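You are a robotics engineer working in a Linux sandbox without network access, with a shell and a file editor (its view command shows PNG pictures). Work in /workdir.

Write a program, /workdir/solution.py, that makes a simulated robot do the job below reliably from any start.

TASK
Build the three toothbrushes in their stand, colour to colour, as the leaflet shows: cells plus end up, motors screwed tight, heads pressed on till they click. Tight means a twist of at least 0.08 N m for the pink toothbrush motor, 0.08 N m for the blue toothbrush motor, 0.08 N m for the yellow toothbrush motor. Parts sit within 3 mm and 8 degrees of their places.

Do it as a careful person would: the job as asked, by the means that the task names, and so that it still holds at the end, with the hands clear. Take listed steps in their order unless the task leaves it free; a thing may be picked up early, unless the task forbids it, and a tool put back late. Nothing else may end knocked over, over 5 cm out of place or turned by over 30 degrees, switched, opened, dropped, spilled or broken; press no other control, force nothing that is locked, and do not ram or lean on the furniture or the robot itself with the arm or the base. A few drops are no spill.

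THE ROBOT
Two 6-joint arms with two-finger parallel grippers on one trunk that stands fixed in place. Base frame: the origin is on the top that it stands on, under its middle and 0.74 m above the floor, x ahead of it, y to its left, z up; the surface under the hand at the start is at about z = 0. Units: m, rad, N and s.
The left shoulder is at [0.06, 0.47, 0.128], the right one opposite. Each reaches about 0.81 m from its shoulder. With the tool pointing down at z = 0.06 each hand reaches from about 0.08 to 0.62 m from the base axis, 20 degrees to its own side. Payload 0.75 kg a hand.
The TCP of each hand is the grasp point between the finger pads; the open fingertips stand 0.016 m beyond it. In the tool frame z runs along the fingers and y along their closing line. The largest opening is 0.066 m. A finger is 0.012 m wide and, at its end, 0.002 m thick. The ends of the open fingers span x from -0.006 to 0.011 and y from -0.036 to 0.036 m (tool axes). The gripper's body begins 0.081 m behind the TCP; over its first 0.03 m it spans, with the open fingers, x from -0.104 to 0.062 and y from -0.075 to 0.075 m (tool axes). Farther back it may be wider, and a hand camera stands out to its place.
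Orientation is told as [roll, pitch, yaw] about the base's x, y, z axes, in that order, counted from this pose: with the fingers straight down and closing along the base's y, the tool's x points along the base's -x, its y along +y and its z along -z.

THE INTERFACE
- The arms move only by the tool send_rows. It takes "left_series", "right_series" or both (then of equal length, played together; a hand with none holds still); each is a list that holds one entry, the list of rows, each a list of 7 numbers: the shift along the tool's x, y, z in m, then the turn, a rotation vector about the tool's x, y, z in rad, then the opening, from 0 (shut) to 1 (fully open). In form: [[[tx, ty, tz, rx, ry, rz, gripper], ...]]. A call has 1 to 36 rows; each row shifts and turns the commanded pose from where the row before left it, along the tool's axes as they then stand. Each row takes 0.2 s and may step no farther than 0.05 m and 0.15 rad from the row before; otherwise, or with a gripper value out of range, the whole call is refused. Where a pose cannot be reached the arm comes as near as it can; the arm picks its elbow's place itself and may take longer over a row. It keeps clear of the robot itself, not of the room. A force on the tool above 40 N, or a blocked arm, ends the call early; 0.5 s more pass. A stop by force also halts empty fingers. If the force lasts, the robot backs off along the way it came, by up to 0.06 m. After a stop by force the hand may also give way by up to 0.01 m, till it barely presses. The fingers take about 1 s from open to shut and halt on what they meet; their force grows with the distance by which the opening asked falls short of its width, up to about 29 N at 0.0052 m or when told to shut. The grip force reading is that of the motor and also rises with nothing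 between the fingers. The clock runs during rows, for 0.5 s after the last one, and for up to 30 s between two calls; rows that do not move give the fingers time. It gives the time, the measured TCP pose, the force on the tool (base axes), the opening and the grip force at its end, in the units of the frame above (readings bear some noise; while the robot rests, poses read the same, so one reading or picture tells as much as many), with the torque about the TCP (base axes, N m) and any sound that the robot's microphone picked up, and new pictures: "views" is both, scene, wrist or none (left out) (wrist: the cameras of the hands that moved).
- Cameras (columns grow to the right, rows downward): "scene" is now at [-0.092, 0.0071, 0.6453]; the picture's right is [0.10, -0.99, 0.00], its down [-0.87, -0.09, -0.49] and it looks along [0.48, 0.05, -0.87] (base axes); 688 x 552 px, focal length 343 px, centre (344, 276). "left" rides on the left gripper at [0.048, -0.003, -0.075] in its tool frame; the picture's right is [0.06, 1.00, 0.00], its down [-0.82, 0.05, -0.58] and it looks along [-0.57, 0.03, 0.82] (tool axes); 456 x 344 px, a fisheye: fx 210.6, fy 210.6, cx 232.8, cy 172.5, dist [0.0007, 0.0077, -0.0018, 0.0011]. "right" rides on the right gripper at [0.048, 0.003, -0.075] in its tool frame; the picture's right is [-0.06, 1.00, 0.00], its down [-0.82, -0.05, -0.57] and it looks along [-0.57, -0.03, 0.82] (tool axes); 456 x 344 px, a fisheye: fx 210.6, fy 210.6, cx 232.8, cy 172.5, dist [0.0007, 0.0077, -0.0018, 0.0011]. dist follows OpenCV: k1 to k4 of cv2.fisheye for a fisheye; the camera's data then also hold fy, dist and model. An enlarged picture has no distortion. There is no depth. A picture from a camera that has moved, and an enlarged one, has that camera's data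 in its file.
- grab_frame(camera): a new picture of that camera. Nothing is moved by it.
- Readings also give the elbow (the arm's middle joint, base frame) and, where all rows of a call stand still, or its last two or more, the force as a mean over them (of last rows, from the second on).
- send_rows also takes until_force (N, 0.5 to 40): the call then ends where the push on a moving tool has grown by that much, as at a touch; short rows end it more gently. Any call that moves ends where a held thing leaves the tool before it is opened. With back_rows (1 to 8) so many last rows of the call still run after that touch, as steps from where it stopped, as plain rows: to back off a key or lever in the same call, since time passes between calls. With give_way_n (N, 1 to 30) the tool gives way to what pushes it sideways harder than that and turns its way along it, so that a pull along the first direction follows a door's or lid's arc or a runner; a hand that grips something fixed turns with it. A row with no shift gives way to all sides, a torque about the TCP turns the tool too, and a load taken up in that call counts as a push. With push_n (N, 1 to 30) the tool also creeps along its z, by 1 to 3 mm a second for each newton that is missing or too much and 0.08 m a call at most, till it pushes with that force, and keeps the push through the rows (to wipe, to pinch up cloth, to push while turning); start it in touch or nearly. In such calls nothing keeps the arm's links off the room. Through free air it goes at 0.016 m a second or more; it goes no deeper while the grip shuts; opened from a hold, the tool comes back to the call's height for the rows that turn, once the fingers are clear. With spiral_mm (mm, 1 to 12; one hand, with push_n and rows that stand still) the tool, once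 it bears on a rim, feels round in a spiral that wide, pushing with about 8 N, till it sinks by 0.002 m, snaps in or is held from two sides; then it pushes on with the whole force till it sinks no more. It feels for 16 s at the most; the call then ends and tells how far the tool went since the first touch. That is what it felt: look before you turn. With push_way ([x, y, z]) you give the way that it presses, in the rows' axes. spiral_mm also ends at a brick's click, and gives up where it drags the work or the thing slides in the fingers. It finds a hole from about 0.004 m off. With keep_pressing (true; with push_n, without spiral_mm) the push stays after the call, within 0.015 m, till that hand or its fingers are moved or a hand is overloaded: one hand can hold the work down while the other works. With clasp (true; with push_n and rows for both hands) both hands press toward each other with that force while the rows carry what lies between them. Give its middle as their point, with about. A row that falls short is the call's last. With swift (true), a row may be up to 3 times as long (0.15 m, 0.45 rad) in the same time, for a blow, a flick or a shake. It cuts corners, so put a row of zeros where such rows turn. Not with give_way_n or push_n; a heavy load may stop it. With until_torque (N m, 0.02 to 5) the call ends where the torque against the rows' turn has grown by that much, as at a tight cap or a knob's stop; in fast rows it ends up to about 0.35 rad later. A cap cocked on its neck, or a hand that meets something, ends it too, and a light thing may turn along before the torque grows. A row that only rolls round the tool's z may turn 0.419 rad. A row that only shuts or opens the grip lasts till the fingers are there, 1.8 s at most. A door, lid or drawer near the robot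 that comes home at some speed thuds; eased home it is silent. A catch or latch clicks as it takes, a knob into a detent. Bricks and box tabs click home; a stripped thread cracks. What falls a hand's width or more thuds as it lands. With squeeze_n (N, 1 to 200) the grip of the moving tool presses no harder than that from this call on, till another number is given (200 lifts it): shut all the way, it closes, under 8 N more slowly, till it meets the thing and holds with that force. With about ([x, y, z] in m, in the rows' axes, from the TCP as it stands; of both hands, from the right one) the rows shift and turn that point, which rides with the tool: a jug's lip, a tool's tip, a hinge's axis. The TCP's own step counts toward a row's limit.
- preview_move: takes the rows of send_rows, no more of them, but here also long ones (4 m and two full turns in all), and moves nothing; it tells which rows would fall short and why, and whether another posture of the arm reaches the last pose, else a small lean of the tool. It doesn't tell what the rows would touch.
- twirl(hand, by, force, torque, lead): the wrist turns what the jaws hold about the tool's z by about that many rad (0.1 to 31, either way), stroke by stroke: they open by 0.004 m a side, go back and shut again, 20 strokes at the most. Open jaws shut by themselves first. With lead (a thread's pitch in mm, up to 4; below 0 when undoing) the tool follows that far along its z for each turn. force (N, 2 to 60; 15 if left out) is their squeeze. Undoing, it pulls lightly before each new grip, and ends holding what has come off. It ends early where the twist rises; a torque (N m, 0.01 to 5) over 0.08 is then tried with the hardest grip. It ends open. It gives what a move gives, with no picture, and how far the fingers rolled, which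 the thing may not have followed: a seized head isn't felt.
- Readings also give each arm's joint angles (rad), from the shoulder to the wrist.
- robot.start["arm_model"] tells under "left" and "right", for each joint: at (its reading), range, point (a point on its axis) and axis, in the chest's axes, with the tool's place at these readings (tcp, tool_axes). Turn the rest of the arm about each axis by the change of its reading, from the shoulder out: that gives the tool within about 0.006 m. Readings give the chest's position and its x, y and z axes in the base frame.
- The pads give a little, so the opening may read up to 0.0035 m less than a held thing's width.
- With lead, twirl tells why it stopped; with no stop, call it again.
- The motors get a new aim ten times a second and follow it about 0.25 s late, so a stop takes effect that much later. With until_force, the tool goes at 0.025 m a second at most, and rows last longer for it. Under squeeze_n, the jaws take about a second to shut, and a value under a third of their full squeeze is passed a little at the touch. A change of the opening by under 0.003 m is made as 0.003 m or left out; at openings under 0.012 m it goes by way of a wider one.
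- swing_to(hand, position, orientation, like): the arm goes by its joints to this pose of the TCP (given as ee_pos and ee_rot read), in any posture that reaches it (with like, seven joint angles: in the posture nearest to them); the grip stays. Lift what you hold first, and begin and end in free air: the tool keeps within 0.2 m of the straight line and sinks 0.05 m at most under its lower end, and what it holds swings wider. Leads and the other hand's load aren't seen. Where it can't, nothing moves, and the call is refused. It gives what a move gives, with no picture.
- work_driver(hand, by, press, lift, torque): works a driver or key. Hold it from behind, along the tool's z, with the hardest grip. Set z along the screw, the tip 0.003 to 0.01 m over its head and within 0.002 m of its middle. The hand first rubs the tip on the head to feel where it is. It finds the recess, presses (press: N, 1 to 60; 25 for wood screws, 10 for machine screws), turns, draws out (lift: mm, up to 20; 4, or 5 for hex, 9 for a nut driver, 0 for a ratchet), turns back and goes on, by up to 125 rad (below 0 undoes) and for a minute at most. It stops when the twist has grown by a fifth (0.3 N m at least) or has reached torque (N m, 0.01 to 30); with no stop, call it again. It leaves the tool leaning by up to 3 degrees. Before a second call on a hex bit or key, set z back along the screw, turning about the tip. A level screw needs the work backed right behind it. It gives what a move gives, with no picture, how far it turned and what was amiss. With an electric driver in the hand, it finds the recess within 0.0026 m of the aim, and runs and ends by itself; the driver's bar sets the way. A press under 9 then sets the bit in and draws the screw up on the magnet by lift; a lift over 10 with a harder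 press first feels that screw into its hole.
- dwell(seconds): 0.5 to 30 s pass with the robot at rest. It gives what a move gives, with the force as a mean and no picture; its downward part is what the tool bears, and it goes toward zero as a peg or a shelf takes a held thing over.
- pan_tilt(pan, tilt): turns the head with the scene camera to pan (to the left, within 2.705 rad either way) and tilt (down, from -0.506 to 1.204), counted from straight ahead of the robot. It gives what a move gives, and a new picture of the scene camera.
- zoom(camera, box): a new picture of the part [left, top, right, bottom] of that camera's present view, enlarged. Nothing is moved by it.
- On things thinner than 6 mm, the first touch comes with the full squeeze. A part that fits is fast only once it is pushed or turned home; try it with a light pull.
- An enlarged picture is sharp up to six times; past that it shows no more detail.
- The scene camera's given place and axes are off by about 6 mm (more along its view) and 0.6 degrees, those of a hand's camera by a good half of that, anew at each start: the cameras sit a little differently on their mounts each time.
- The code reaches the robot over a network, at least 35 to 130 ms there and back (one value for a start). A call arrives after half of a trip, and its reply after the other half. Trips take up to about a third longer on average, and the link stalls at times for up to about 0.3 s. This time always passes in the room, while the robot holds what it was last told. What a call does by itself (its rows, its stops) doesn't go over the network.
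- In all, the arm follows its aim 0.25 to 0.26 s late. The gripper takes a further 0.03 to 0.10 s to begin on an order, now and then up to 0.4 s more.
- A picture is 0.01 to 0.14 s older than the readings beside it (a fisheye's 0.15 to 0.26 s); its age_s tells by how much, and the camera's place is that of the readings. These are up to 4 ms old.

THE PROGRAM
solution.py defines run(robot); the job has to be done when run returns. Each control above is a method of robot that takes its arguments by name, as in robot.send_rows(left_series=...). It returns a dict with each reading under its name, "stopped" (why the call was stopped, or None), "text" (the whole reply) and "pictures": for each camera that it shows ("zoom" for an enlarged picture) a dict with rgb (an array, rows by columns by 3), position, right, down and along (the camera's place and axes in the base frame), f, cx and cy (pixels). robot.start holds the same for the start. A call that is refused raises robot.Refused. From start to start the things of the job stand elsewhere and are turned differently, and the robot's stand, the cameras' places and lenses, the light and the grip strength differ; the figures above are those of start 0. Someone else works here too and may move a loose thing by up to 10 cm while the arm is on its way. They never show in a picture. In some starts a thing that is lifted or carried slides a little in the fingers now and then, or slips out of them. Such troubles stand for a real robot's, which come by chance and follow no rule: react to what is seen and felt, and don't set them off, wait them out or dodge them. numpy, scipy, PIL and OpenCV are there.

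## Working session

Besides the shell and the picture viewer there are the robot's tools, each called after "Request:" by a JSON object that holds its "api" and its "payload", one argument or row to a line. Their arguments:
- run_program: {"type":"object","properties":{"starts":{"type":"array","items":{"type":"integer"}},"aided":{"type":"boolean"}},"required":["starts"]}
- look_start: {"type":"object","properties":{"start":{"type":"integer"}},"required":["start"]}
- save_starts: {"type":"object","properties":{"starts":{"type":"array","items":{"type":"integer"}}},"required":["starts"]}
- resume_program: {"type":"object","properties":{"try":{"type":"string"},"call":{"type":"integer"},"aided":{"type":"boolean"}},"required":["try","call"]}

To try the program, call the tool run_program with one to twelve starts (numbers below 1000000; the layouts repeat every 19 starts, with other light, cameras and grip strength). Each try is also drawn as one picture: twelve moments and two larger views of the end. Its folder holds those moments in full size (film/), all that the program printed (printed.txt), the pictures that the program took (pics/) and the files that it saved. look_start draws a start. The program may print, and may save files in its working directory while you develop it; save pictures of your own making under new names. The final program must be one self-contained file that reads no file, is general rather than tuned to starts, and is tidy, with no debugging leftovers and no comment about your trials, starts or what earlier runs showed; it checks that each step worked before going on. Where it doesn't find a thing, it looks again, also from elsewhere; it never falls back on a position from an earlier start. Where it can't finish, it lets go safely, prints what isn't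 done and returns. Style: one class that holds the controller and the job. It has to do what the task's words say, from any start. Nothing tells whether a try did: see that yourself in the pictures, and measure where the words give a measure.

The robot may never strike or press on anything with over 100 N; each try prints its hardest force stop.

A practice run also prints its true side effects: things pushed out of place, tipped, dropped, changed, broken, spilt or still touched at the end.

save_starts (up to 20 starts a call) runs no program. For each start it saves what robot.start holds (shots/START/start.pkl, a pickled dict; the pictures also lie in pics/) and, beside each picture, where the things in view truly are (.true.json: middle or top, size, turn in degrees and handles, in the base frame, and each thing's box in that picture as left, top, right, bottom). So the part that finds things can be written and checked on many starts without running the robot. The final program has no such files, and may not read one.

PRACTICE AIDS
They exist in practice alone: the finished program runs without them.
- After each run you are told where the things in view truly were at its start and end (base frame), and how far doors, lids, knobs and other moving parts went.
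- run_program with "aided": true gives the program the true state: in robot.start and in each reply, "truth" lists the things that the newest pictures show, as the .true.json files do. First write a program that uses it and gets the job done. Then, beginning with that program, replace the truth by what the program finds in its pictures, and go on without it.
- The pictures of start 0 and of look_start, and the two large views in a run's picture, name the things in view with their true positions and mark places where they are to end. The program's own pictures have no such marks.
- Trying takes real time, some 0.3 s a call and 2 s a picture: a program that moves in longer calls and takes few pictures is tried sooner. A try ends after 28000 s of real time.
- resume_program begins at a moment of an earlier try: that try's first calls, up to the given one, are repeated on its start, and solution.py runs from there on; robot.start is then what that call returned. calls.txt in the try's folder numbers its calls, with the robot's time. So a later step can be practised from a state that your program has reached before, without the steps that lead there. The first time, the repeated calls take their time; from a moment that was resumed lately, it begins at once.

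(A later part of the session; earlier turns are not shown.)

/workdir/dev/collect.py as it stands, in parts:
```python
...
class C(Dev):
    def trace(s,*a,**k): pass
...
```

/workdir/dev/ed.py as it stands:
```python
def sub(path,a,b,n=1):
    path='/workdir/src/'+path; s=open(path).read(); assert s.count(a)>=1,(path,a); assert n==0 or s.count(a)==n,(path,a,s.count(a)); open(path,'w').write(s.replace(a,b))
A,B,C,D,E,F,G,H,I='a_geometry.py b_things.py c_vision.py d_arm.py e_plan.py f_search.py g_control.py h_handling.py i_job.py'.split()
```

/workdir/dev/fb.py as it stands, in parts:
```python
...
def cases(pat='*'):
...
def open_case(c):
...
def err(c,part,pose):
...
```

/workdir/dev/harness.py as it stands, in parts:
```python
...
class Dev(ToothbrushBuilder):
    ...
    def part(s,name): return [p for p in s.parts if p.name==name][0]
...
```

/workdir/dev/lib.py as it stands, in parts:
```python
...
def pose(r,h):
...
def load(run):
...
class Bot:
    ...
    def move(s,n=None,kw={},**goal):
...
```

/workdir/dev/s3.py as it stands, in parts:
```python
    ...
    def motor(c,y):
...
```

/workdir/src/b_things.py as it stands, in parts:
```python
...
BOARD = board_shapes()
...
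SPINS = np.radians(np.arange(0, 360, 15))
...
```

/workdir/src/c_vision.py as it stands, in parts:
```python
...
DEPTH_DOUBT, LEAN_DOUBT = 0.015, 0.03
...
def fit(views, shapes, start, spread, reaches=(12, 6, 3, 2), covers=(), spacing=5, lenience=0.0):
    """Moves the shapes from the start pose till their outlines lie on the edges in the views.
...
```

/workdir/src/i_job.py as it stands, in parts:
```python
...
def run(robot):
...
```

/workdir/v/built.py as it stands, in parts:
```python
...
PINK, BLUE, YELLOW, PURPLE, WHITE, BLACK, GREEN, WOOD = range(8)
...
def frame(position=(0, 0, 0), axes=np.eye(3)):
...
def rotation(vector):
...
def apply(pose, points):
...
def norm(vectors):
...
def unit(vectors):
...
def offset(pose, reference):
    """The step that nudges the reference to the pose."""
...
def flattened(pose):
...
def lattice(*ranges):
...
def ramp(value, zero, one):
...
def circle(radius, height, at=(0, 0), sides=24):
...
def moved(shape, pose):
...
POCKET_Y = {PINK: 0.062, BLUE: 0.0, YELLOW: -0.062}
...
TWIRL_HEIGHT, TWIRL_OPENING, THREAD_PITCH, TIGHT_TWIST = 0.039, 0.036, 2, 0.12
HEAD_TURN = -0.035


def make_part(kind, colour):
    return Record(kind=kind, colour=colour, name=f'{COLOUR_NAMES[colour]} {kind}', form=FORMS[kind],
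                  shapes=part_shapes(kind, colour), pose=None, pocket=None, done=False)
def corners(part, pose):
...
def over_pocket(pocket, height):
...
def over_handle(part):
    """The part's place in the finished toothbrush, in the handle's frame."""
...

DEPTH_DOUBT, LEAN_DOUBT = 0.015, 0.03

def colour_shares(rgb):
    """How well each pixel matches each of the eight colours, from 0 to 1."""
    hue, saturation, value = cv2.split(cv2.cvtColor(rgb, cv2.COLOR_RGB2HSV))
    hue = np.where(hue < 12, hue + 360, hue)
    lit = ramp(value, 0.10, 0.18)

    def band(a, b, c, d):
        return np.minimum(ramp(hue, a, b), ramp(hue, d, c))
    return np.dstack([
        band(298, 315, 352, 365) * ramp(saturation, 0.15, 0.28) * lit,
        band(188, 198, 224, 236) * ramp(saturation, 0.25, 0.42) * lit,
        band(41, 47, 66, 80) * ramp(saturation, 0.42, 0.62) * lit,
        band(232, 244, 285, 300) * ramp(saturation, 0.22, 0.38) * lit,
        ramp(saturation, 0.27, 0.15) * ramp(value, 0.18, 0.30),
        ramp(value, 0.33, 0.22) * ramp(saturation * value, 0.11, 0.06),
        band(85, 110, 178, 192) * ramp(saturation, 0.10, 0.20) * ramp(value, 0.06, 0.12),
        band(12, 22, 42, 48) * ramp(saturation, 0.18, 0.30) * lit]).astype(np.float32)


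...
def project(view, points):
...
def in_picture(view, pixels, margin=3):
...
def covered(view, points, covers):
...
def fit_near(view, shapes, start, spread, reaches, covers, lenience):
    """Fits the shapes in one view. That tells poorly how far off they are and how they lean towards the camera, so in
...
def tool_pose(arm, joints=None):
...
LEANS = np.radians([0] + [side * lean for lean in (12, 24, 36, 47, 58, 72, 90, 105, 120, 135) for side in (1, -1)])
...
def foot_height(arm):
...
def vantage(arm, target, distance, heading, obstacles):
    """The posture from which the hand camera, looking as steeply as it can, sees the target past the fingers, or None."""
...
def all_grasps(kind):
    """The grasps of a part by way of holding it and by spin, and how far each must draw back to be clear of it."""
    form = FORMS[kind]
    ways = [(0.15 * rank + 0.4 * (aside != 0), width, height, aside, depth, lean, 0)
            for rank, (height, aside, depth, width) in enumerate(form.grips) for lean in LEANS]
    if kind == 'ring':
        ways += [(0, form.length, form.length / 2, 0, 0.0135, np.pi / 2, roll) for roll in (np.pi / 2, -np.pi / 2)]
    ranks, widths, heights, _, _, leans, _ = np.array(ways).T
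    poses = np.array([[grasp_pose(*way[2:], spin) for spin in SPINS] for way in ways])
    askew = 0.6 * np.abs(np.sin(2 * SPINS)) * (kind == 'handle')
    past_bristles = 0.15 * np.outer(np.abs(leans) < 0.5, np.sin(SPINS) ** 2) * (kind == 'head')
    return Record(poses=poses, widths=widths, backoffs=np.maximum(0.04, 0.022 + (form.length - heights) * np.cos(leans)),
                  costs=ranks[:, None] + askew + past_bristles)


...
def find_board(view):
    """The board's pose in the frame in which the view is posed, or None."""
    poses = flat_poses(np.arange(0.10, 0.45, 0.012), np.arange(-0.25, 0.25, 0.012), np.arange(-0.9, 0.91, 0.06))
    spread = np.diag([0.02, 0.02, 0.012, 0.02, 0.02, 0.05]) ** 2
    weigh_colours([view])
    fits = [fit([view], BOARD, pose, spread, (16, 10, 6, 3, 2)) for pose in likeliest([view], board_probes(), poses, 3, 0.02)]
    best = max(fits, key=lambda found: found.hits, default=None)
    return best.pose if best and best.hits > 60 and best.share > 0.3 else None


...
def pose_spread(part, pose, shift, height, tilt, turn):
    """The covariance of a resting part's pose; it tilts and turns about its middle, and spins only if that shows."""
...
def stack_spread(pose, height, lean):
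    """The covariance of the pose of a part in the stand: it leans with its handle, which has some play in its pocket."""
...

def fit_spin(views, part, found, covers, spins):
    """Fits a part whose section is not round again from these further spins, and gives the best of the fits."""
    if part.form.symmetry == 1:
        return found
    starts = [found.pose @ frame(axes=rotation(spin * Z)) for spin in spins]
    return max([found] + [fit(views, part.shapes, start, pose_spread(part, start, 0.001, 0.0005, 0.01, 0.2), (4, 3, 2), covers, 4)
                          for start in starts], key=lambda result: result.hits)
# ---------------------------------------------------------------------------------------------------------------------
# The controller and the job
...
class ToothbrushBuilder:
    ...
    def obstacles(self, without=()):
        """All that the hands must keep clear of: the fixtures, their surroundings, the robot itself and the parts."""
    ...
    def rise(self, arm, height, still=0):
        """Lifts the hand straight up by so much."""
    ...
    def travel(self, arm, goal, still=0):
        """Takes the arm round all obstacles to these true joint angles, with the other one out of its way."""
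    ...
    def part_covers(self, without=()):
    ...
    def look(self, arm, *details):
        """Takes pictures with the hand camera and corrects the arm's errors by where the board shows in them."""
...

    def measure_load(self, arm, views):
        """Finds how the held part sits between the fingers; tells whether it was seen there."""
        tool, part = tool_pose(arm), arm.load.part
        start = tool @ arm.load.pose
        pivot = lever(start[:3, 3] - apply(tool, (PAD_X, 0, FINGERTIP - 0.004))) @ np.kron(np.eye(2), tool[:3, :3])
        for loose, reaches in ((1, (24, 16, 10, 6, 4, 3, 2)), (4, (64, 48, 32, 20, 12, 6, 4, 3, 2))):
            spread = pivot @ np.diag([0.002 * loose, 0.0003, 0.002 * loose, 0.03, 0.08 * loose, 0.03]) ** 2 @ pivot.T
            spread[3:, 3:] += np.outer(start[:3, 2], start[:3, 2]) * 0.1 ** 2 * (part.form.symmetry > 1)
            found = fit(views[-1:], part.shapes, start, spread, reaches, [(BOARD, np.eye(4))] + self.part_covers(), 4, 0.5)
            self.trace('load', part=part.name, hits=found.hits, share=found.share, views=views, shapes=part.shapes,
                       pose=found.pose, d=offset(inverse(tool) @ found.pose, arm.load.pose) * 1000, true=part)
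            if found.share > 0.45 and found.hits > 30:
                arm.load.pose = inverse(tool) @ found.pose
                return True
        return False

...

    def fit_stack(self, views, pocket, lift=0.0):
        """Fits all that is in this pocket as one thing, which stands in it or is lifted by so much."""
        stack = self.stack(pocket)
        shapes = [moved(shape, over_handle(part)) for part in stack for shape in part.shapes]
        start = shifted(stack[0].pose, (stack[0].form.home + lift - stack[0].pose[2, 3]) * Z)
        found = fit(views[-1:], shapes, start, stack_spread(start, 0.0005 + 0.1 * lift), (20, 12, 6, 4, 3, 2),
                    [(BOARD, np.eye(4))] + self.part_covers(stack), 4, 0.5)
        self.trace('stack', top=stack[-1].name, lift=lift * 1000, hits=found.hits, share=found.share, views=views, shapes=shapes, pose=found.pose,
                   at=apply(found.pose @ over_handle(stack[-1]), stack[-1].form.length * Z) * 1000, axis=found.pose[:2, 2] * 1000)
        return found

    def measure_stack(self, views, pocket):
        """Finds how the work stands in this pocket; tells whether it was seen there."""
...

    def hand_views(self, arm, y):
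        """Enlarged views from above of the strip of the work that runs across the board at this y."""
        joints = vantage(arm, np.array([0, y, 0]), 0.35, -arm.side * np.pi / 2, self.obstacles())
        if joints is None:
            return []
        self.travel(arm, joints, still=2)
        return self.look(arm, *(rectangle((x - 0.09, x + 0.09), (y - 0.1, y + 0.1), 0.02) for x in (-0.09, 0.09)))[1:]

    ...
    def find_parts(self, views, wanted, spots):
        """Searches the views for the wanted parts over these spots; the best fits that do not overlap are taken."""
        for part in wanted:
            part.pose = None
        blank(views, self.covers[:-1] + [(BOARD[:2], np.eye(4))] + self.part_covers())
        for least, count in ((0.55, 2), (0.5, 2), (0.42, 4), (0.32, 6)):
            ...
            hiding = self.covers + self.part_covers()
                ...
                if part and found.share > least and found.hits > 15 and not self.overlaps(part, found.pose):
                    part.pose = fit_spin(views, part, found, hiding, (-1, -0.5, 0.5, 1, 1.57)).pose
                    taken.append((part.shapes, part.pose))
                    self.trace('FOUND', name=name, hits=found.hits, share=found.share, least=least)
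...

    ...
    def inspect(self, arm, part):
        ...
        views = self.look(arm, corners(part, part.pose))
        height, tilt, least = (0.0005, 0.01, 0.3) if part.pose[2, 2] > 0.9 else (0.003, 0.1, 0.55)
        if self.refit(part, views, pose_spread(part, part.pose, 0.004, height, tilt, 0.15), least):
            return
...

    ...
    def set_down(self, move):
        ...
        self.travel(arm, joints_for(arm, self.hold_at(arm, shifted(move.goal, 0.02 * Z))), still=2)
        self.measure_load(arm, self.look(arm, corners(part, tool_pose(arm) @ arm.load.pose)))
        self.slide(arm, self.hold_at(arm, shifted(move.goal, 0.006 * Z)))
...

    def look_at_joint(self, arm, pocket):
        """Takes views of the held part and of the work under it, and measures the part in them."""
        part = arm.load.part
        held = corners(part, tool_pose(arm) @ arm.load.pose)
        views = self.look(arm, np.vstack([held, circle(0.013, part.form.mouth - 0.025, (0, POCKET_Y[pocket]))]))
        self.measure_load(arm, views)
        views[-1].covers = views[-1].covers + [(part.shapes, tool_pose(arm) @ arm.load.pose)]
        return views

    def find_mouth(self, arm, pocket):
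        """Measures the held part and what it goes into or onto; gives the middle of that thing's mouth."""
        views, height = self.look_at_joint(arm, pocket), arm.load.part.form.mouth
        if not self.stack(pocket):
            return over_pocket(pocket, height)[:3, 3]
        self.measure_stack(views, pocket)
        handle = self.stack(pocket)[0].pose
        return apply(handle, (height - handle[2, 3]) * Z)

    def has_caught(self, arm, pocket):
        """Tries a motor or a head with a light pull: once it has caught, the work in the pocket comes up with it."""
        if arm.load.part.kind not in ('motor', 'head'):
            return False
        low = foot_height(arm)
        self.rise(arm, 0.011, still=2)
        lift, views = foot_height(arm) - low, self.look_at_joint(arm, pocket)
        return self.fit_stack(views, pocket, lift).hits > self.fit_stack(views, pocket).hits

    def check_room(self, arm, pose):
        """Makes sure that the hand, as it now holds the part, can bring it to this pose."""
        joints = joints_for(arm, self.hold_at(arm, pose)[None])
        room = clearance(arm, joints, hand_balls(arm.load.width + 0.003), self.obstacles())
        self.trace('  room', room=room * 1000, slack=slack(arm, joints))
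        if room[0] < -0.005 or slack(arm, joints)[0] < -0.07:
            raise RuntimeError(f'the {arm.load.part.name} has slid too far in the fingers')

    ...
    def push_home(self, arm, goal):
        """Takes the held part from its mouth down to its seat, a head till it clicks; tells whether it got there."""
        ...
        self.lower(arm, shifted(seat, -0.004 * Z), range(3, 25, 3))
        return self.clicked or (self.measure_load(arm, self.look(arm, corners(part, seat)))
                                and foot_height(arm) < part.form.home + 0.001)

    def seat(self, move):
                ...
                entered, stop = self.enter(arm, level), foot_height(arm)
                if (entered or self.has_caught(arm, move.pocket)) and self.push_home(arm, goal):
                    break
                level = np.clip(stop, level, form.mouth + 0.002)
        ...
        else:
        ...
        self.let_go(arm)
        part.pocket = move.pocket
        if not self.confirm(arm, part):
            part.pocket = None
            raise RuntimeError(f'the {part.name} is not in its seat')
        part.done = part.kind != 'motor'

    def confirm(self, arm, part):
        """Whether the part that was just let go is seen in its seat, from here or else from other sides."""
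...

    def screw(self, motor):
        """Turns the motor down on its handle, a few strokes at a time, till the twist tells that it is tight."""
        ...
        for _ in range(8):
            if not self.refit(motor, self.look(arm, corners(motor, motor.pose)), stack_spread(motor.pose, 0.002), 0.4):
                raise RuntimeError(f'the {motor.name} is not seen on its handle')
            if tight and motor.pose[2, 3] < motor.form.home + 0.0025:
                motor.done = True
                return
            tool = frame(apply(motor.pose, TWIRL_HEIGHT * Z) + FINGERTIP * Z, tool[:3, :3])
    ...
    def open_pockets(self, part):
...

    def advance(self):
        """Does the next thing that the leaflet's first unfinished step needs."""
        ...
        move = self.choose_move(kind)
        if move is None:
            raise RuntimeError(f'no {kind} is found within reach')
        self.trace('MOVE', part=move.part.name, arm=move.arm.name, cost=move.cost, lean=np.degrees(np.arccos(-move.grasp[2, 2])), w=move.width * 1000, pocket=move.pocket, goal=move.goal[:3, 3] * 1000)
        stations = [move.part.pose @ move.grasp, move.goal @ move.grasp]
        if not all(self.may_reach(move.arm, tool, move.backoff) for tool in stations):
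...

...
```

View /workdir/v/a.png

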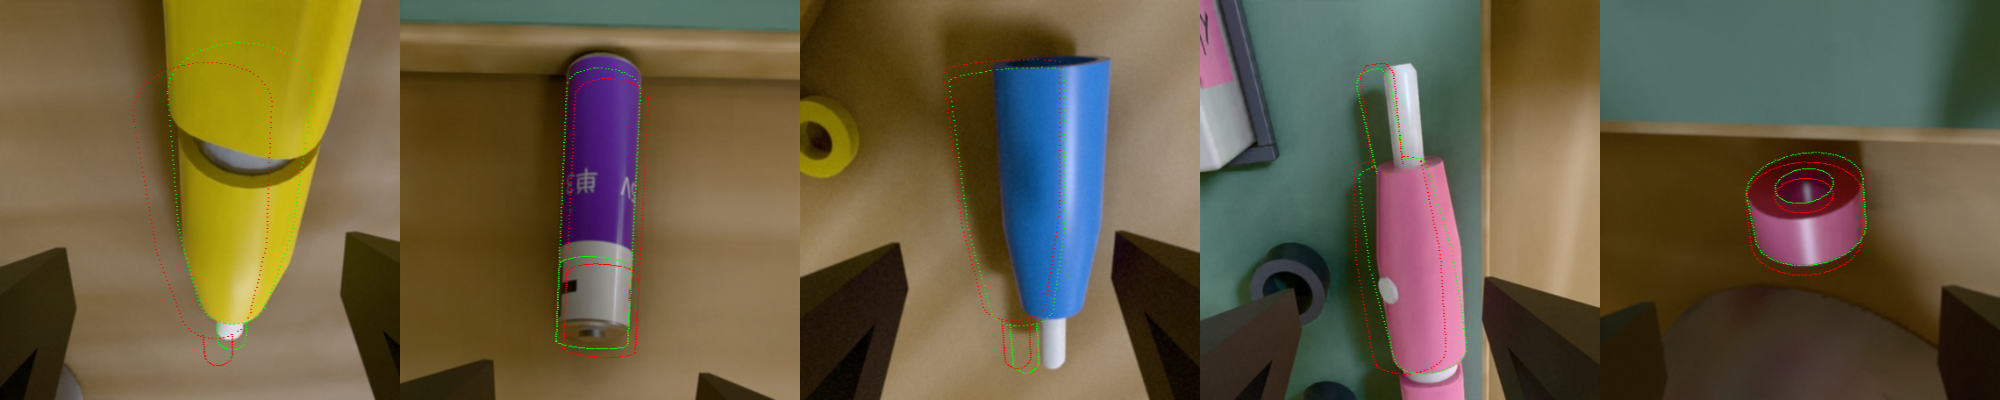

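```bash
cd /workdir && export OMP_NUM_THREADS=1 && python3 - <<'EOF'
import sys; sys.path.insert(0,'dev')
from ed import *
sub(C,'np.where(hue < 12, hue + 360, hue)','np.where(hue < 15, hue + 360, hue)')
sub(C,'band(298, 315, 352, 365)','band(298, 315, 364, 375)')
sub(C,'band(12, 22, 42, 48)','band(15, 22, 42, 48)')
sub(C,'DEPTH_DOUBT, LEAN_DOUBT = 0.015, 0.03','DEPTH_DOUBT, LEAN_DOUBT = 0.02, 0.03')
sub(F,'''def fit_spin(views, part, found, covers, spins):
    """Fits a part whose section is not round again from these further spins, and gives the best of the fits."""
    if part.form.symmetry == 1:
        return found
    starts = [found.pose @ frame(axes=rotation(spin * Z)) for spin in spins]
    return max([found] + [fit(views, part.shapes, start, pose_spread(part, start, 0.001, 0.0005, 0.01, 0.2), (4, 3, 2), covers, 4)
                          for start in starts], key=lambda result: result.hits)
''','''def other_spins(part, pose):
    """The pose at each of the further spins at which the part looks different, and the covariance of each."""
    starts = [pose @ frame(axes=rotation(spin * Z)) for spin in SPINS[1:part.form.symmetry]]
    return [(start, pose_spread(part, start, 0.001, 0.0005, 0.01, 0.15)) for start in starts]


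def best_fit(fits):
    return max(fits, key=lambda found: found.hits)
''')
sub(F,'''    best = max(fits, key=lambda found: found.hits, default=None)
''','''    best = best_fit(fits) if fits else None
''')
sub(G,'''                    part.pose = fit_spin(views, part, found, hiding, (-1, -0.5, 0.5, 1, 1.57)).pose
''','''                    part.pose = best_fit([found] + [fit(views, part.shapes, start, spread, (4, 3, 2), hiding, 4)
                                                    for start, spread in other_spins(part, found.pose)]).pose
''')
s=open('src/'+G).read()
a=s[s.index('    def fit_stack'):s.index('    def hand_views')]
sub(G,a,'''    def measure_stack(self, view, pocket):
        """Fits all that is in this pocket as one thing; gives its handle's pose, as expected if it is not made out."""
        stack = self.stack(pocket)
        shapes, start = [moved(shape, over_handle(part)) for part in stack for shape in part.shapes], stack[0].pose
        found = fit_near(view, shapes, start, stack_spread(start, 0.0005, 0.004), (12, 8, 5, 3, 2),
                         [(BOARD, np.eye(4))] + self.part_covers(stack), 0.5)
        self.trace('stack', top=stack[-1].name, hits=found.hits, share=found.share, views=[view], shapes=shapes, pose=found.pose,
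                   at=apply(found.pose @ over_handle(stack[-1]), stack[-1].form.length * Z) * 1000, axis=found.pose[:2, 2] * 1000)
        return found.pose if found.share > 0.3 and found.hits > 15 else start

    def refit(self, part, view, spread, least):
        """Fits a part again near where it is thought to be; tells whether it was seen there."""
        covers, loose = [(BOARD, np.eye(4))] + self.part_covers([part]), part.pocket is None
        found = best_fit([fit_near(view, part.shapes, part.pose, spread, (*wide, 12, 6, 4, 3, 2), covers, 0.3 if loose else 0.5)
                          for wide in ((), (20,), (48, 32, 20))])
        found = best_fit([found] + [fit_near(view, part.shapes, start, spread, (5, 3, 2), covers, 0.3)
                                    for start, spread in other_spins(part, found.pose) if loose])
        self.trace('refit', part=part.name, hits=found.hits, share=found.share, views=[view], shapes=part.shapes, pose=found.pose,
                   d=offset(found.pose, part.pose) * 1000, true=part)
        if found.share > least and found.hits > 30:
            part.pose = found.pose
        return part.pose is found.pose

''')
EOF
cat > dev/w3.py <<'EOF'
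from fb import *
import time
# handles and heads standing: spin against truth; all loose: share
from collections import defaultdict
R=defaultdict(list)
for c in cases():
    if c.what!='refit' or c.caller!='inspect': continue
    b,p=open_case(c); up=p.pose[2,2]>.9; old=p.pose; t0=time.time()
    b.refit(p,c.views[0],pose_spread(p,p.pose,.004,.0005 if up else .002,.01 if up else .1,.15),0); k=b.log[-1]
    e,t=err(c,p,k['pose']); spin=np.degrees(np.arctan2(k['pose'][1,0],k['pose'][0,0]))
    ds=((spin-t['yaw']-90+90)%180-90) if p.kind=='handle' and up else ((spin-t['yaw']-90+180)%360-180) if p.kind=='head' and up else 0
    R[p.kind,up].append([*e,ds,k['share'],k['hits'],time.time()-t0])
    if k['share']<.5 or abs(ds)>8: print(c.run,c.t,p.name,up,e,'ds %.0f share %.2f'%(ds,k['share']),'old spin %.0f'%np.degrees(np.arctan2(old[1,0],old[0,0])),t['yaw'])
for k,a in sorted(R.items()):
    a=np.array(a); print(k,len(a),'rms',np.sqrt(np.nanmean(a[:,:4]**2,0)),'max',np.nanmax(np.abs(a[:,:4]),0),'share',np.percentile(a[:,4],[0,10,50]),'hits',np.percentile(a[:,5],[0,50]),a[:,6].mean())
EOF
time python3 dev/w3.py
```

```text
027_start17 225.8 dry cell True [ 0.07 -0.04  0.17] ds 0 share 0.48 old spin -0 -13.0
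027_start18 191.1 dry cell True [0.19 0.06 0.41] ds 0 share 0.48 old spin 0 175.0
027_start6 167.3 dry cell True [ 0.09  0.04 -0.1 ] ds 0 share 0.39 old spin -0 165.0
027_start6 238.8 dry cell True [0.53 0.02 0.47] ds 0 share 0.43 old spin 0 -3.0
('cell', np.False_) 16 rms [2.14 1.07 0.92 0.  ] max [4.85 2.12 1.71 0.  ] share [0.53 0.54 0.63] hits [ 86.35 129.19] 0.058623090386390686
('cell', np.True_) 33 rms [0.21 0.17 0.33 0.  ] max [0.6  0.58 0.71 0.  ] share [0.39 0.49 0.59] hits [54.64 84.75] 0.050951610911976204
('handle', np.False_) 7 rms [1.12 1.43 0.9  0.  ] max [2.04 2.05 1.51 0.  ] share [0.79 0.84 0.88] hits [171.95 183.24] 0.15116432734898158
('handle', np.True_) 39 rms [0.58 0.72 0.56 0.33] max [2.06 3.7  1.34 0.83] share [0.74 0.82 0.89] hits [171.68 259.89] 0.18723131448794633
('head', np.True_) 12 rms [2.22 0.27 0.41 0.39] max [2.63 0.54 0.76 0.9 ] share [0.64 0.67 0.71] hits [120.78 172.66] 0.32384824752807617
('motor', np.False_) 61 rms [0.82 0.6  0.72 0.  ] max [3.25 1.78 2.57 0.  ] share [0.66 0.8  0.91] hits [117.19 167.47] 0.05611444692142674
('motor', np.True_) 7 rms [0.49 0.13 0.6  0.  ] max [0.73 0.26 0.93 0.  ] share [0.83 0.84 0.85] hits [144.84 151.02] 0.05901704515729632
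('ring', np.False_) 4 rms [0.78 0.48 0.65 0.  ] max [1.22 0.64 1.03 0.  ] share [0.53 0.54 0.55] hits [73.57 75.91] 0.04535633325576782
('ring', np.True_) 19 rms [0.63 0.38 0.43 0.  ] max [1.26 0.94 1.16 0.  ] share [0.6  0.64 0.85] hits [ 90.47 132.27] 0.0513874982532702
real	0m27.642s
user	0m27.520s
sys	0m0.108s
```

```bash
cd /workdir && export OMP_NUM_THREADS=1 && cat > dev/w4.py <<'EOF'
from fb import *
from collections import defaultdict
R=defaultdict(list); seen=set()
def nominal(b,c):
    for q in b.parts:
        if q.pocket is not None:
            yaw=np.arctan2(q.pose[1,0],q.pose[0,0]); q.pose=over_pocket(q.pocket,q.form.home)@frame(axes=rotation(round(yaw/np.pi)*np.pi*Z))
for c in cases():
    if c.what!='stack' or c.lift: continue
    b,p=open_case(c); nominal(b,c)
    if c.caller=='measure_stack' and c.held:
        key=(c.run,c.pocket,c.held)
        if key in seen: continue
        seen.add(key)
        T=b.measure_stack(c.views[0],c.pocket); k=b.log[-1]; m=apply(T,(FORMS[c.held].mouth-T[2,3])*Z)-over_pocket(c.pocket,FORMS[c.held].mouth)[:3,3]
        t=min(c.truth,key=lambda t:abs(t['mid'][1]-POCKET_Y[c.pocket]))['mid'] if c.truth else np.zeros(3)
        R[c.held].append([*m[:2]*1000,k['share'],k['hits']])
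        if norm(m[:2])>.0012 or k['share']<.5: print(c.run,c.t,c.held,m[:2]*1000,'share %.2f hits %.0f'%(k['share'],k['hits']),'true',(t[:2]-[0,POCKET_Y[c.pocket]])*1000,'axis',k['axis'])
for k,a in sorted(R.items()):
    a=np.array(a); print(k,len(a),'rms',np.sqrt(np.nanmean(a[:,:2]**2,0)),'max',np.nanmax(np.abs(a[:,:2]),0),'share',np.percentile(a[:,2],[0,10,50]),'hits',np.percentile(a[:,3],[0,50]))
print('confirm')
R=defaultdict(list)
for c in cases():
    if not (c.what=='stack' and not c.lift and not c.held or c.what=='refit' and c.caller=='confirm'): continue
    b,p=open_case(c); own=p.pose; nominal(b,c); p.pose=own; row=[]
    seat=over_pocket(p.pocket,p.form.seat if p.kind=='motor' else p.form.home)
    p.pose=frame(seat[:3,3],flattened(own)[:3,:3])
    b.refit(p,c.views[0],stack_spread(p.pose,.002,.01),0); k=b.log[-1]; d=(k['pose'][:3,3]-seat[:3,3])*1000
    R[p.kind].append([*d,k['share'],k['hits']])
    if k['share']<.5 or abs(d[2])>2.5: print(c.run,c.t,p.name,d,'share %.2f hits %.0f'%(k['share'],k['hits']),err(c,p,k['pose'])[1])
for k,a in sorted(R.items()):
    a=np.array(a); print(k,len(a),'rms',np.sqrt(np.nanmean(a[:,:3]**2,0)),'max',np.nanmax(np.abs(a[:,:3]),0),'share',np.percentile(a[:,3],[0,10,50]),'hits',np.percentile(a[:,4],[0,50]))
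EOF
time python3 dev/w4.py
```

```text
027_start0 930.7 motor [-0.63 -1.47] share 0.72 hits 43 true [ 0. -1.] axis [-0.9  -2.08]
027_start15 1145.6 ring [0.84 0.31] share 0.45 hits 49 true [0. 0.] axis [1.35 0.51]
cell 32 rms [0.47 0.49] max [0.89 0.79] share [0.78 0.81 0.89] hits [ 91.7  109.55]
head 12 rms [0.58 0.42] max [1.05 1.08] share [0.53 0.55 0.69] hits [10.04 55.64]
motor 27 rms [0.5  0.49] max [0.91 1.47] share [0.55 0.62 0.75] hits [18.62 47.41]
ring 17 rms [0.62 0.32] max [1.06 0.59] share [0.45 0.65 0.72] hits [ 48.99 111.94]
confirm
027_start18 244.4 dry cell [ 0.63 -0.23  0.79] share 0.49 hits 26 {'mid': array([0.  , 0.06, 0.08]), 'yaw': 2.0, 'tilt': 0}
027_start2 221.8 dry cell [-0.38 -0.41  0.62] share 0.40 hits 20 {'mid': array([0.  , 0.  , 0.08]), 'yaw': 34.0, 'tilt': 0}
027_start4 304.3 blue motor [0.6  2.59 2.27] share 0.14 hits 25 {'mid': array([0.01, 0.02, 0.13]), 'yaw': -57.0, 'tilt': 30}
027_start4 308.1 blue motor [-0.12  0.84 -0.25] share 0.14 hits 20 {'mid': array([0.01, 0.02, 0.13]), 'yaw': -57.0, 'tilt': 30}
027_start4 312.6 blue motor [-0.05  1.47 -0.3 ] share 0.15 hits 21 {'mid': array([0.01, 0.02, 0.13]), 'yaw': -57.0, 'tilt': 30}
027_start5 808.4 yellow motor [0.46 2.32 2.29] share 0.15 hits 28 {'mid': array([ 0.01, -0.04,  0.13]), 'yaw': -56.0, 'tilt': 30}
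027_start5 811.8 yellow motor [-0.09  1.12 -0.21] share 0.13 hits 19 {'mid': array([ 0.01, -0.04,  0.13]), 'yaw': -56.0, 'tilt': 30}
027_start5 816.1 yellow motor [-0.46  1.86 -0.5 ] share 0.13 hits 19 {'mid': array([ 0.01, -0.04,  0.13]), 'yaw': -56.0, 'tilt': 30}
cell 32 rms [0.4  0.24 0.57] max [0.94 0.6  1.05] share [0.4  0.68 0.79] hits [20.42 40.05]
handle 36 rms [0.21 0.19 0.47] max [0.4  0.41 0.98] share [0.72 0.87 0.92] hits [111.57 241.65]
head 12 rms [0.56 0.31 0.52] max [1.01 0.61 0.78] share [0.65 0.66 0.7 ] hits [114.89 174.6 ]
motor 30 rms [0.39 0.88 0.68] max [0.79 2.59 2.29] share [0.13 0.14 0.85] hits [ 18.65 146.38]
ring 16 rms [0.83 0.29 0.82] max [1.47 0.57 1.52] share [0.53 0.58 0.61] hits [54.42 75.02]
real	0m25.263s
user	0m25.101s
sys	0m0.119s
```

```bash
cd /workdir && export OMP_NUM_THREADS=1 && python3 - <<'EOF'
import sys; sys.path.insert(0,'dev')
from ed import *
s=open('src/'+H).read()
def cut(a,b): return s[s.index(a):s.index(b)]
sub(H,'''(0.0005, 0.01, 0.3) if part.pose[2, 2] > 0.9 else (0.003, 0.1, 0.55)
        if self.refit(part, views, pose''','''(0.0005, 0.01, 0.3) if part.pose[2, 2] > 0.9 else (0.002, 0.1, 0.42)
        if self.refit(part, views[-1], pose''')
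sub(G,'found.share > least and found.hits > 30:','found.share > least and found.hits > 15:')
sub(H,cut('    def look_at_joint','    def check_room'),'''    def look_at_joint(self, arm, pocket):
        """Takes a view of the held part and of the work under it, and measures the part in it."""
        part = arm.load.part
        held = corners(part, tool_pose(arm) @ arm.load.pose)
        view = self.look(arm, np.vstack([held, circle(0.013, part.form.mouth - 0.025, (0, POCKET_Y[pocket]))]))[-1]
        self.measure_load(arm, view)
        view.covers = view.covers + [(part.shapes, tool_pose(arm) @ arm.load.pose)]
        return view

    def find_mouth(self, arm, pocket):
        """Measures the held part and what it goes into or onto; gives the middle of that thing's mouth."""
        view, height = self.look_at_joint(arm, pocket), arm.load.part.form.mouth
        if not self.stack(pocket):
            return over_pocket(pocket, height)[:3, 3]
        handle = self.measure_stack(view, pocket)
        return apply(handle, (height - handle[2, 3]) * Z)

    def has_caught(self, arm, pocket, entered):
        """Tries a motor or a head with a light pull: once it has caught, it lifts the work, and the white stem on
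        which it sits is no longer seen where it stood. If that place is hidden, the depth that it entered tells."""
        radius, top = STEMS[arm.load.part.kind]
        self.rise(arm, 0.015, still=2)
        view, middle = self.look_at_joint(arm, pocket), over_pocket(pocket, top)[:3, 3]
        towards = unit((view.pose[:3, 3] - middle) * [1, 1, 0])
        stem = np.array([middle + rotation(turn * Z) @ towards * (radius + wider) - lower * Z
                         for turn, wider, lower in lattice([-0.6, -0.3, 0, 0.3, 0.6], [-0.001, 0, 0.0005], [0.001, 0.0035, 0.006])])
        stem = stem[~covered(view, stem, view.covers + self.part_covers(self.stack(pocket))) & in_picture(view, project(view, stem))]
        columns, rows = np.rint(project(view, stem)).astype(int).T
        white = colour_shares(view.rgb)[rows, columns, WHITE]
        self.trace('  pulled', n=len(stem), white=white.sum() / max(len(stem), 1), entered=entered, foot=foot_height(arm) * 1000, views=[view], shapes=arm.load.part.shapes, pose=tool_pose(arm) @ arm.load.pose)
        return white.mean() < 0.15 if len(stem) > 12 else entered

''')
sub(H,'''                if (entered or self.has_caught(arm, move.pocket)) and self.push_home(arm, goal):
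''','''                if part.kind == 'motor' or part.kind == 'head' and not entered:
                    entered = self.has_caught(arm, move.pocket, entered)
                if entered and self.push_home(arm, goal):
''')
sub(H,'self.measure_load(arm, self.look(arm, corners(part, tool_pose(arm) @ arm.load.pose)))','self.measure_load(arm, self.look(arm, corners(part, tool_pose(arm) @ arm.load.pose))[-1])')
sub(H,'self.measure_load(arm, self.look(arm, corners(part, seat)))','self.measure_load(arm, self.look(arm, corners(part, seat))[-1])')
sub(G,'def measure_load(self, arm, views):','def measure_load(self, arm, view):')
sub(G,'found = fit(views[-1:], part.shapes, start, spread, reaches, [(BOARD','found = fit([view], part.shapes, start, spread, reaches, [(BOARD')
sub(G,"share=found.share, views=views, shapes=part.shapes,\n","share=found.share, views=[view], shapes=part.shapes,\n")
sub(H,'''        part.pocket = move.pocket
        if not self.confirm(arm, part):
            part.pocket = None
            raise RuntimeError(f'the {part.name} is not in its seat')
        part.done = part.kind != 'motor'
''','''        if not self.confirm(arm, part, move.pocket, (None, 0.8, -0.8)):
            raise RuntimeError(f'the {part.name} is not in its seat')
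''')
sub(H,cut('    def confirm','    def screw'),'''    def confirm(self, arm, part, pocket, headings):
        """Whether the part is seen in its seat in this pocket from one of the headings; None stands for from here."""
        seat = over_pocket(pocket, part.form.seat if part.kind == 'motor' else part.form.home)
        for heading in headings:
            part.pose, part.pocket = seat, pocket
            if heading is not None:
                joints = vantage(arm, seat[:3, 3], 0.2, heading - arm.side * np.pi / 2, self.obstacles())
                if joints is None:
                    continue
                self.travel(arm, joints, still=2)
            view = self.look(arm, corners(part, seat))[-1]
            if self.refit(part, view, stack_spread(seat, 0.002, 0.01), 0.35) and norm((part.pose - seat)[:3, 3]) < 0.003:
                part.pose, part.done = seat, part.kind != 'motor'
                return True
        part.pose, part.pocket = seat, None
        return False

''')
sub(H,'''            if not self.refit(motor, self.look(arm, corners(motor, motor.pose)), stack_spread(motor.pose, 0.002), 0.4):
''','''            motor.pose = over_pocket(motor.pocket, motor.pose[2, 3])
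            if not self.refit(motor, self.look(arm, corners(motor, motor.pose))[-1], stack_spread(motor.pose, 0.002, 0.01), 0.4):
''')
sub(H,'''                motor.done = True
''','''                motor.pose, motor.done = over_pocket(motor.pocket, motor.form.home), True
''')
sub(B,'''HEAD_TURN = -0.035
''','''HEAD_TURN = -0.035

# The white stems on which motor and head sit, as radius and height: the handle's neck and the motor's shaft.
STEMS = {'motor': (0.0095, 0.096), 'head': (0.004, 0.164)}
''')
sub(E,'''    return Record(poses=poses, widths=widths, backoffs=np.maximum(0.04, 0.022 + (form.length - heights) * np.cos(leans)),
                  costs=ranks[:, None] + askew + past_bristles)''','''    eyes = poses[:, 0] @ [0.048, 0, -0.075, 1]
    blind = ramp(norm(eyes[:, :2]) / np.maximum(eyes[:, 2], 0.01), 0.34, 0.2) * (kind == 'motor')
    return Record(poses=poses, widths=widths, backoffs=np.maximum(0.04, 0.022 + (form.length - heights) * np.cos(leans)),
                  costs=(ranks + blind)[:, None] + askew + past_bristles)''')
sub(I,'''        if move is None:
            raise RuntimeError(f'no {kind} is found within reach')
''','''        if move is None:
            self.look_in_seats(kind)
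            return
''')
sub(I,'''    def advance(self):''','''    def look_in_seats(self, kind):
        """Looks whether a part of this kind that is found nowhere else has got into its seat."""
        for part in self.parts:
            for pocket in self.open_pockets(part) if part.kind == kind and part.pose is None else ():
                if self.confirm(self.arms[pocket == YELLOW], part, pocket, (0, 0.8)):
                    return
                part.pose = None
        raise RuntimeError(f'no {kind} is found within reach')

    def advance(self):''')
EOF
python3 - <<'EOF'
import sys; sys.path.insert(0,'dev')
from core import *
g=all_grasps('motor')
for i in range(4): print(np.round(g.costs[i*len(LEANS):(i+1)*len(LEANS),0],2))
print(np.degrees(LEANS))
EOF
cat dev/mock.py | head -80
```

```text
[0.   0.88 0.   1.   0.   1.   0.   0.57 0.   0.   0.   0.   0.   0.   0.   0.   0.   0.   0.   0.   0.  ]
[0.15 0.93 0.15 1.15 0.15 1.15 0.15 0.42 0.15 0.15 0.15 0.15 0.15 0.15 0.15 0.15 0.15 0.15 0.15 0.15 0.15]
[0.3  1.3  0.3  1.3  0.3  1.3  0.3  0.97 0.3  0.3  0.3  0.3  0.3  0.3  0.3  0.3  0.3  0.3  0.3  0.3  0.3 ]
[0.86 1.45 0.45 1.45 0.45 1.45 0.45 1.42 0.45 0.57 0.45 0.45 0.45 0.45 0.45 0.45 0.45 0.45 0.45 0.45 0.45]
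[   0.   12.  -12.   24.  -24.   36.  -36.   47.  -47.   58.  -58.   72.  -72.   90.  -90.  105. -105.  120. -120.  135. -135.]
"""logic test without the simulator: perfect arms, fits that return their start"""
import sys; sys.path.insert(0,'/workdir/dev')
import core,harness,io,importlib
from harness import *
from q2 import survey_run
class Mock:
    mock=True
    class Refused(Exception): pass
    def __init__(s,k):
        s.R=Replay(survey_run(k)); s.start=s.R.start; s.T={h:tool_reading(s.start,h) for h in('left','right')}; s.op={'left':.066,'right':.066}; s.t=1; s._n=0; s.b=None; s.pics=0; s.tw=0
    def reply(s,**x):
        r=dict(dict(t=s.t,stopped=None,text='',pictures={}),**x); s._n+=1
        for h,T in s.T.items():
            a=[a for a in s.b.arms if a.name==h][0] if s.b else None
            if a:
                q=solve_joints(a,T); T=links(a,q-lead(a,q-lead(a,q))).tool
                if a.load and a.load.part.kind=='head' and abs(a.load.part.form.home-foot_height(a))<.007 and abs(foot_slopes(a)[0][1])<.07: r['heard']='snap'
            r[h+'_ee_pos']=T[:3,3]; r[h+'_ee_rot']=Rotation.from_matrix(T[:3,:3]@TOOL_DOWN).as_euler('xyz'); r[h+'_opening']=s.op[h]; r[h+'_contact_force']=[0,0,0]; r[h+'_ft_torque']=[0,0,0]
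        return r
    def send_rows(s,**kw):
        for h in s.T:
            for row in kw.get(h+'_series',[[]])[0]:
                if norm(np.array(row[:3]))>.05 or norm(np.array(row[3:6]))>.15 or not 0<=row[6]<=1: raise s.Refused(str(row))
                s.T[h]=s.T[h]@frame(row[:3],rotation(row[3:6])); s.op[h]=row[6]*.066 or s.b.mw-.0015; s.t+=.2
        s.t+=.6; return s.reply()
    def swing_to(s,hand,position,orientation): s.T[hand]=frame(position,Rotation.from_euler('xyz',orientation).as_matrix()@TOOL_DOWN); return s.reply()
    def preview_move(s,**kw):
        (k,(rows,)),=kw.items(); h=k.split('_')[0]; T=s.T[h]
        for r in rows: T=T@frame(r[:3],rotation(r[3:6]))
        sh=np.array([0.06,0.47 if h=='left' else -0.47,0.128-0.075])
        g=min(norm(apply(T,p)-sh)-r for p,r in (((0,.039,-.057),.148),((0,-.039,-.057),.148),((-.13,.038,-.134),.093),((-.13,-.038,-.134),.093),((-.005,0,-.117),.173)))
        return dict(text='short' if g<0 else 'fine')
    def dwell(s,seconds): return s.reply()
    def twirl(s,**kw): s.t+=50; s.tw+=1; return s.reply(**{'fingers rolled':9,'stopped':None if s.tw%3 else 'the twist'})
    def grab_frame(s,camera): s.pics+=1; return dict(pictures={camera:s.start['pictures'][camera]})
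    def zoom(s,camera,box): s.pics+=1; return dict(pictures={'zoom':s.start['pictures'][camera]})
def fakefit(views,shapes,start,spread,*a,**k): return Record(pose=start.copy(),information=np.zeros((6,6)),hits=100,share=.9,seen=[])
core.fit=fakefit
mod=importlib.import_module(sys.argv[1])
class M(mod.E):
    def take(s,m): s.mw=m.width; return super().take(m)
    def trace(s,label,views=None,shapes=None,pose=None,true=None,**kw): super().trace(label,**kw)
    def survey(s): pass
    def attempt(s,*a):
        ok=super().attempt(*a)
        if not ok: raise SystemError('trouble')
        return ok
def mock(k):
    R=Mock(k); st=pickle.load(open(f'state_{k}.pkl','rb')); b=M(R,open(f'mock_{k}.txt','w')); R.b=b; t0=time.process_time()
    b.surroundings=st['surroundings']; b.covers=st['covers']; b.only=k%3
    for a,o in zip(b.arms,st['arms']): a.base,a.errors,a.spread=o.base,o.errors,o.spread
    for p,o in zip(b.parts,st['parts']): p.pose=o.pose
    try: b.go()
    except SystemError: pass
    except Exception as e: import traceback; print(traceback.format_exc()[-700:])
    L=open(f'mock_{k}.txt').read().split('\n'); C=[float(l.split('cost=')[1].split()[0]) for l in L if ' MOVE ' in l]
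    print(k,f't={R.t:.0f} calls={R._n} pics={R.pics} cpu={time.process_time()-t0:.0f} done={sum(p.done for p in b.parts)} moves={len(C)} worst={np.sort(C)[-4:]}',flush=True)
os.chdir('/workdir/v')
for k in map(int,sys.argv[2:]): mock(k)
```

```bash
cd /workdir && export OMP_NUM_THREADS=1 && python3 - <<'EOF'
import sys; sys.path.insert(0,'dev')
from ed import *
s=open('src/'+H).read()
def cut(a,b): return s[s.index(a):s.index(b)]
sub(H,cut('        radius, top = STEMS','    def check_room'),'''        radius, top = STEMS[arm.load.part.kind]
        self.rise(arm, 0.015, still=2)
        view = self.look_at_joint(arm, pocket)
        white = whiteness(view, over_pocket(pocket, top)[:3, 3], radius, self.part_covers(self.stack(pocket)))
        self.trace('  pulled', n=len(white), white=white.sum() / max(len(white), 1), entered=entered, foot=foot_height(arm) * 1000, views=[view], shapes=arm.load.part.shapes, pose=tool_pose(arm) @ arm.load.pose)
        return white.mean() < 0.15 if len(white) > 12 else entered

''')
sub(F,'''def best_fit(fits):''','''def whiteness(view, top, radius, covers):
    """How white the view is at the visible points of the near side of an upright stem with this top and radius."""
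    towards = unit((view.pose[:3, 3] - top) * [1, 1, 0])
    points = np.array([top + rotation(turn * Z) @ towards * (radius + wider) - lower * Z for turn, wider, lower
                       in lattice(np.linspace(-0.6, 0.6, 5), [-0.001, 0, 0.0005], [0.001, 0.0035, 0.006])])
    pixels = project(view, points)
    columns, rows = np.rint(pixels[in_picture(view, pixels) & ~covered(view, points, view.covers + covers)]).astype(int).T
    return colour_shares(view.rgb)[rows, columns, WHITE]


def best_fit(fits):''')
EOF
sed -i 's/share=.9,seen=\[\])/share=.9,middle=start[:3,3])/; s/text=.short. if g<0/text="row 6 short" if g<0/' dev/mock.py
cat > dev/w5.py <<'EOF'
from fb import *
seen=set()
for c in cases():
    if c.what!='stack' or c.held not in STEMS: continue
    if not c.lift and (c.run,c.pocket,c.held) in seen: continue
    seen.add((c.run,c.pocket,c.held))
    b,p=open_case(c); r,top=STEMS[c.held]; v=c.views[0]
    w=whiteness(v,over_pocket(c.pocket,top)[:3,3],r,b.part_covers(b.stack(c.pocket)))
    d=v.pose[:3,3]-over_pocket(c.pocket,top)[:3,3]
    t=min(c.truth,key=lambda t:abs(t['mid'][1]-POCKET_Y[c.pocket]))['mid'][2]*1000
    print(c.run[4:],c.t,c.held,'lift %.0f foot %.0f slope %.2f n %d white %.2f true %.0f'%(c.lift*1000,c.foot[2]*1000,norm(d[:2])/d[2],len(w),w.sum()/max(len(w),1),t))
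EOF
python3 dev/w5.py
```

```text
Traceback (most recent call last):
  File "/workdir/dev/w5.py", line 4, in <module>
    if c.what!='stack' or c.held not in STEMS: continue
                          ^^^^^^^^^^^^^^^^^^^
TypeError: unhashable type: 'list'
```

```bash
cd /workdir && export OMP_NUM_THREADS=1 && sed -i 's/c.held not in STEMS/str(c.held) not in STEMS/' dev/w5.py && python3 dev/w5.py
```

```text
start0 390.1 motor lift 0 foot 119 slope 0.70 n 45 white 0.98 true 82
start0 689.8 motor lift 0 foot 118 slope 0.43 n 45 white 0.49 true 82
start0 930.7 motor lift 0 foot 118 slope 0.46 n 45 white 0.97 true 82
start0 937.7 motor lift 11 foot 106 slope 0.52 n 44 white 0.00 true 93
start12 409.1 motor lift 0 foot 120 slope 1.59 n 45 white 1.00 true 82
start12 639.7 motor lift 0 foot 118 slope 0.62 n 45 white 0.90 true 82
start12 881.9 motor lift 0 foot 121 slope 1.12 n 45 white 0.96 true 82
start12 1188.2 head lift 0 foot 182 slope 0.22 n 10 white 0.44 true 151
start12 1222.0 head lift 0 foot 183 slope 0.17 n 45 white 0.45 true 151
start12 1259.8 head lift 0 foot 182 slope 0.60 n 45 white 0.98 true 151
start15 340.0 motor lift 0 foot 114 slope 0.55 n 45 white 0.97 true 82
start15 578.9 motor lift 0 foot 120 slope 0.54 n 45 white 0.81 true 82
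start15 876.4 motor lift 0 foot 119 slope 0.33 n 45 white 0.24 true 82
start15 1186.5 head lift 0 foot 181 slope 0.94 n 45 white 1.00 true 151
start15 1224.3 head lift 0 foot 181 slope 0.22 n 42 white 0.10 true 151
start15 1270.2 head lift 0 foot 178 slope 0.92 n 45 white 1.00 true 151
start17 317.2 motor lift 0 foot 119 slope 0.26 n 45 white 0.66 true 82
start17 533.1 motor lift 0 foot 117 slope 0.68 n 45 white 0.87 true 82
start17 788.7 motor lift 0 foot 118 slope 1.09 n 45 white 0.96 true 82
start18 314.2 motor lift 0 foot 119 slope 1.18 n 45 white 1.00 true 82
start18 511.9 motor lift 0 foot 119 slope 0.36 n 45 white 0.59 true 82
start18 736.5 motor lift 0 foot 115 slope 1.11 n 45 white 0.86 true 82
start18 1053.7 head lift 0 foot 182 slope 0.24 n 42 white 0.47 true 151
start18 1093.8 head lift 0 foot 186 slope 0.17 n 45 white 0.42 true 151
start18 1134.2 head lift 0 foot 180 slope 0.65 n 45 white 0.98 true 151
start2 326.2 motor lift 0 foot 118 slope 1.24 n 45 white 1.00 true 82
start2 562.9 motor lift 0 foot 118 slope 0.35 n 45 white 0.98 true 82
start2 807.0 motor lift 0 foot 119 slope 1.13 n 45 white 1.00 true 82
start2 1126.2 head lift 0 foot 183 slope 0.03 n 0 white 0.00 true 151
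start2 1159.6 head lift 0 foot 186 slope 0.15 n 45 white 0.56 true 151
start2 1198.1 head lift 0 foot 181 slope 0.61 n 45 white 1.00 true 151
start4 286.5 motor lift 0 foot 118 slope 0.41 n 45 white 0.82 true 82
start4 405.1 motor lift 0 foot 120 slope 0.60 n 45 white 0.76 true 82
start4 635.5 motor lift 0 foot 118 slope 1.27 n 45 white 0.98 true 82
start5 313.0 motor lift 0 foot 118 slope 0.54 n 45 white 0.97 true 82
start5 321.3 motor lift 11 foot 105 slope 0.58 n 45 white 0.00 true 93
start5 452.2 motor lift 0 foot 120 slope 1.24 n 45 white 1.00 true 82
start5 459.3 motor lift 11 foot 108 slope 1.30 n 45 white 1.00 true 82
start5 471.5 motor lift 14 foot 110 slope 1.29 n 45 white 1.00 true 82
start5 482.2 motor lift 12 foot 108 slope 1.33 n 45 white 1.00 true 82
start5 503.8 motor lift 11 foot 108 slope 1.51 n 45 white 1.00 true 82
start5 514.7 motor lift 9 foot 106 slope 1.38 n 45 white 1.00 true 82
start5 525.9 motor lift 12 foot 108 slope 1.38 n 45 white 1.00 true 82
start5 534.8 motor lift 12 foot 108 slope 1.33 n 45 white 1.00 true 82
start5 544.4 motor lift 12 foot 108 slope 1.33 n 45 white 1.00 true 82
start5 552.5 motor lift 12 foot 108 slope 1.38 n 45 white 1.00 true 82
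start5 761.3 motor lift 0 foot 120 slope 0.37 n 45 white 0.96 true 82
start6 285.6 motor lift 0 foot 120 slope 0.33 n 45 white 0.71 true 82
start6 490.1 motor lift 0 foot 120 slope 0.63 n 45 white 0.27 true 82
start6 735.5 motor lift 0 foot 118 slope 1.17 n 45 white 0.89 true 82
```

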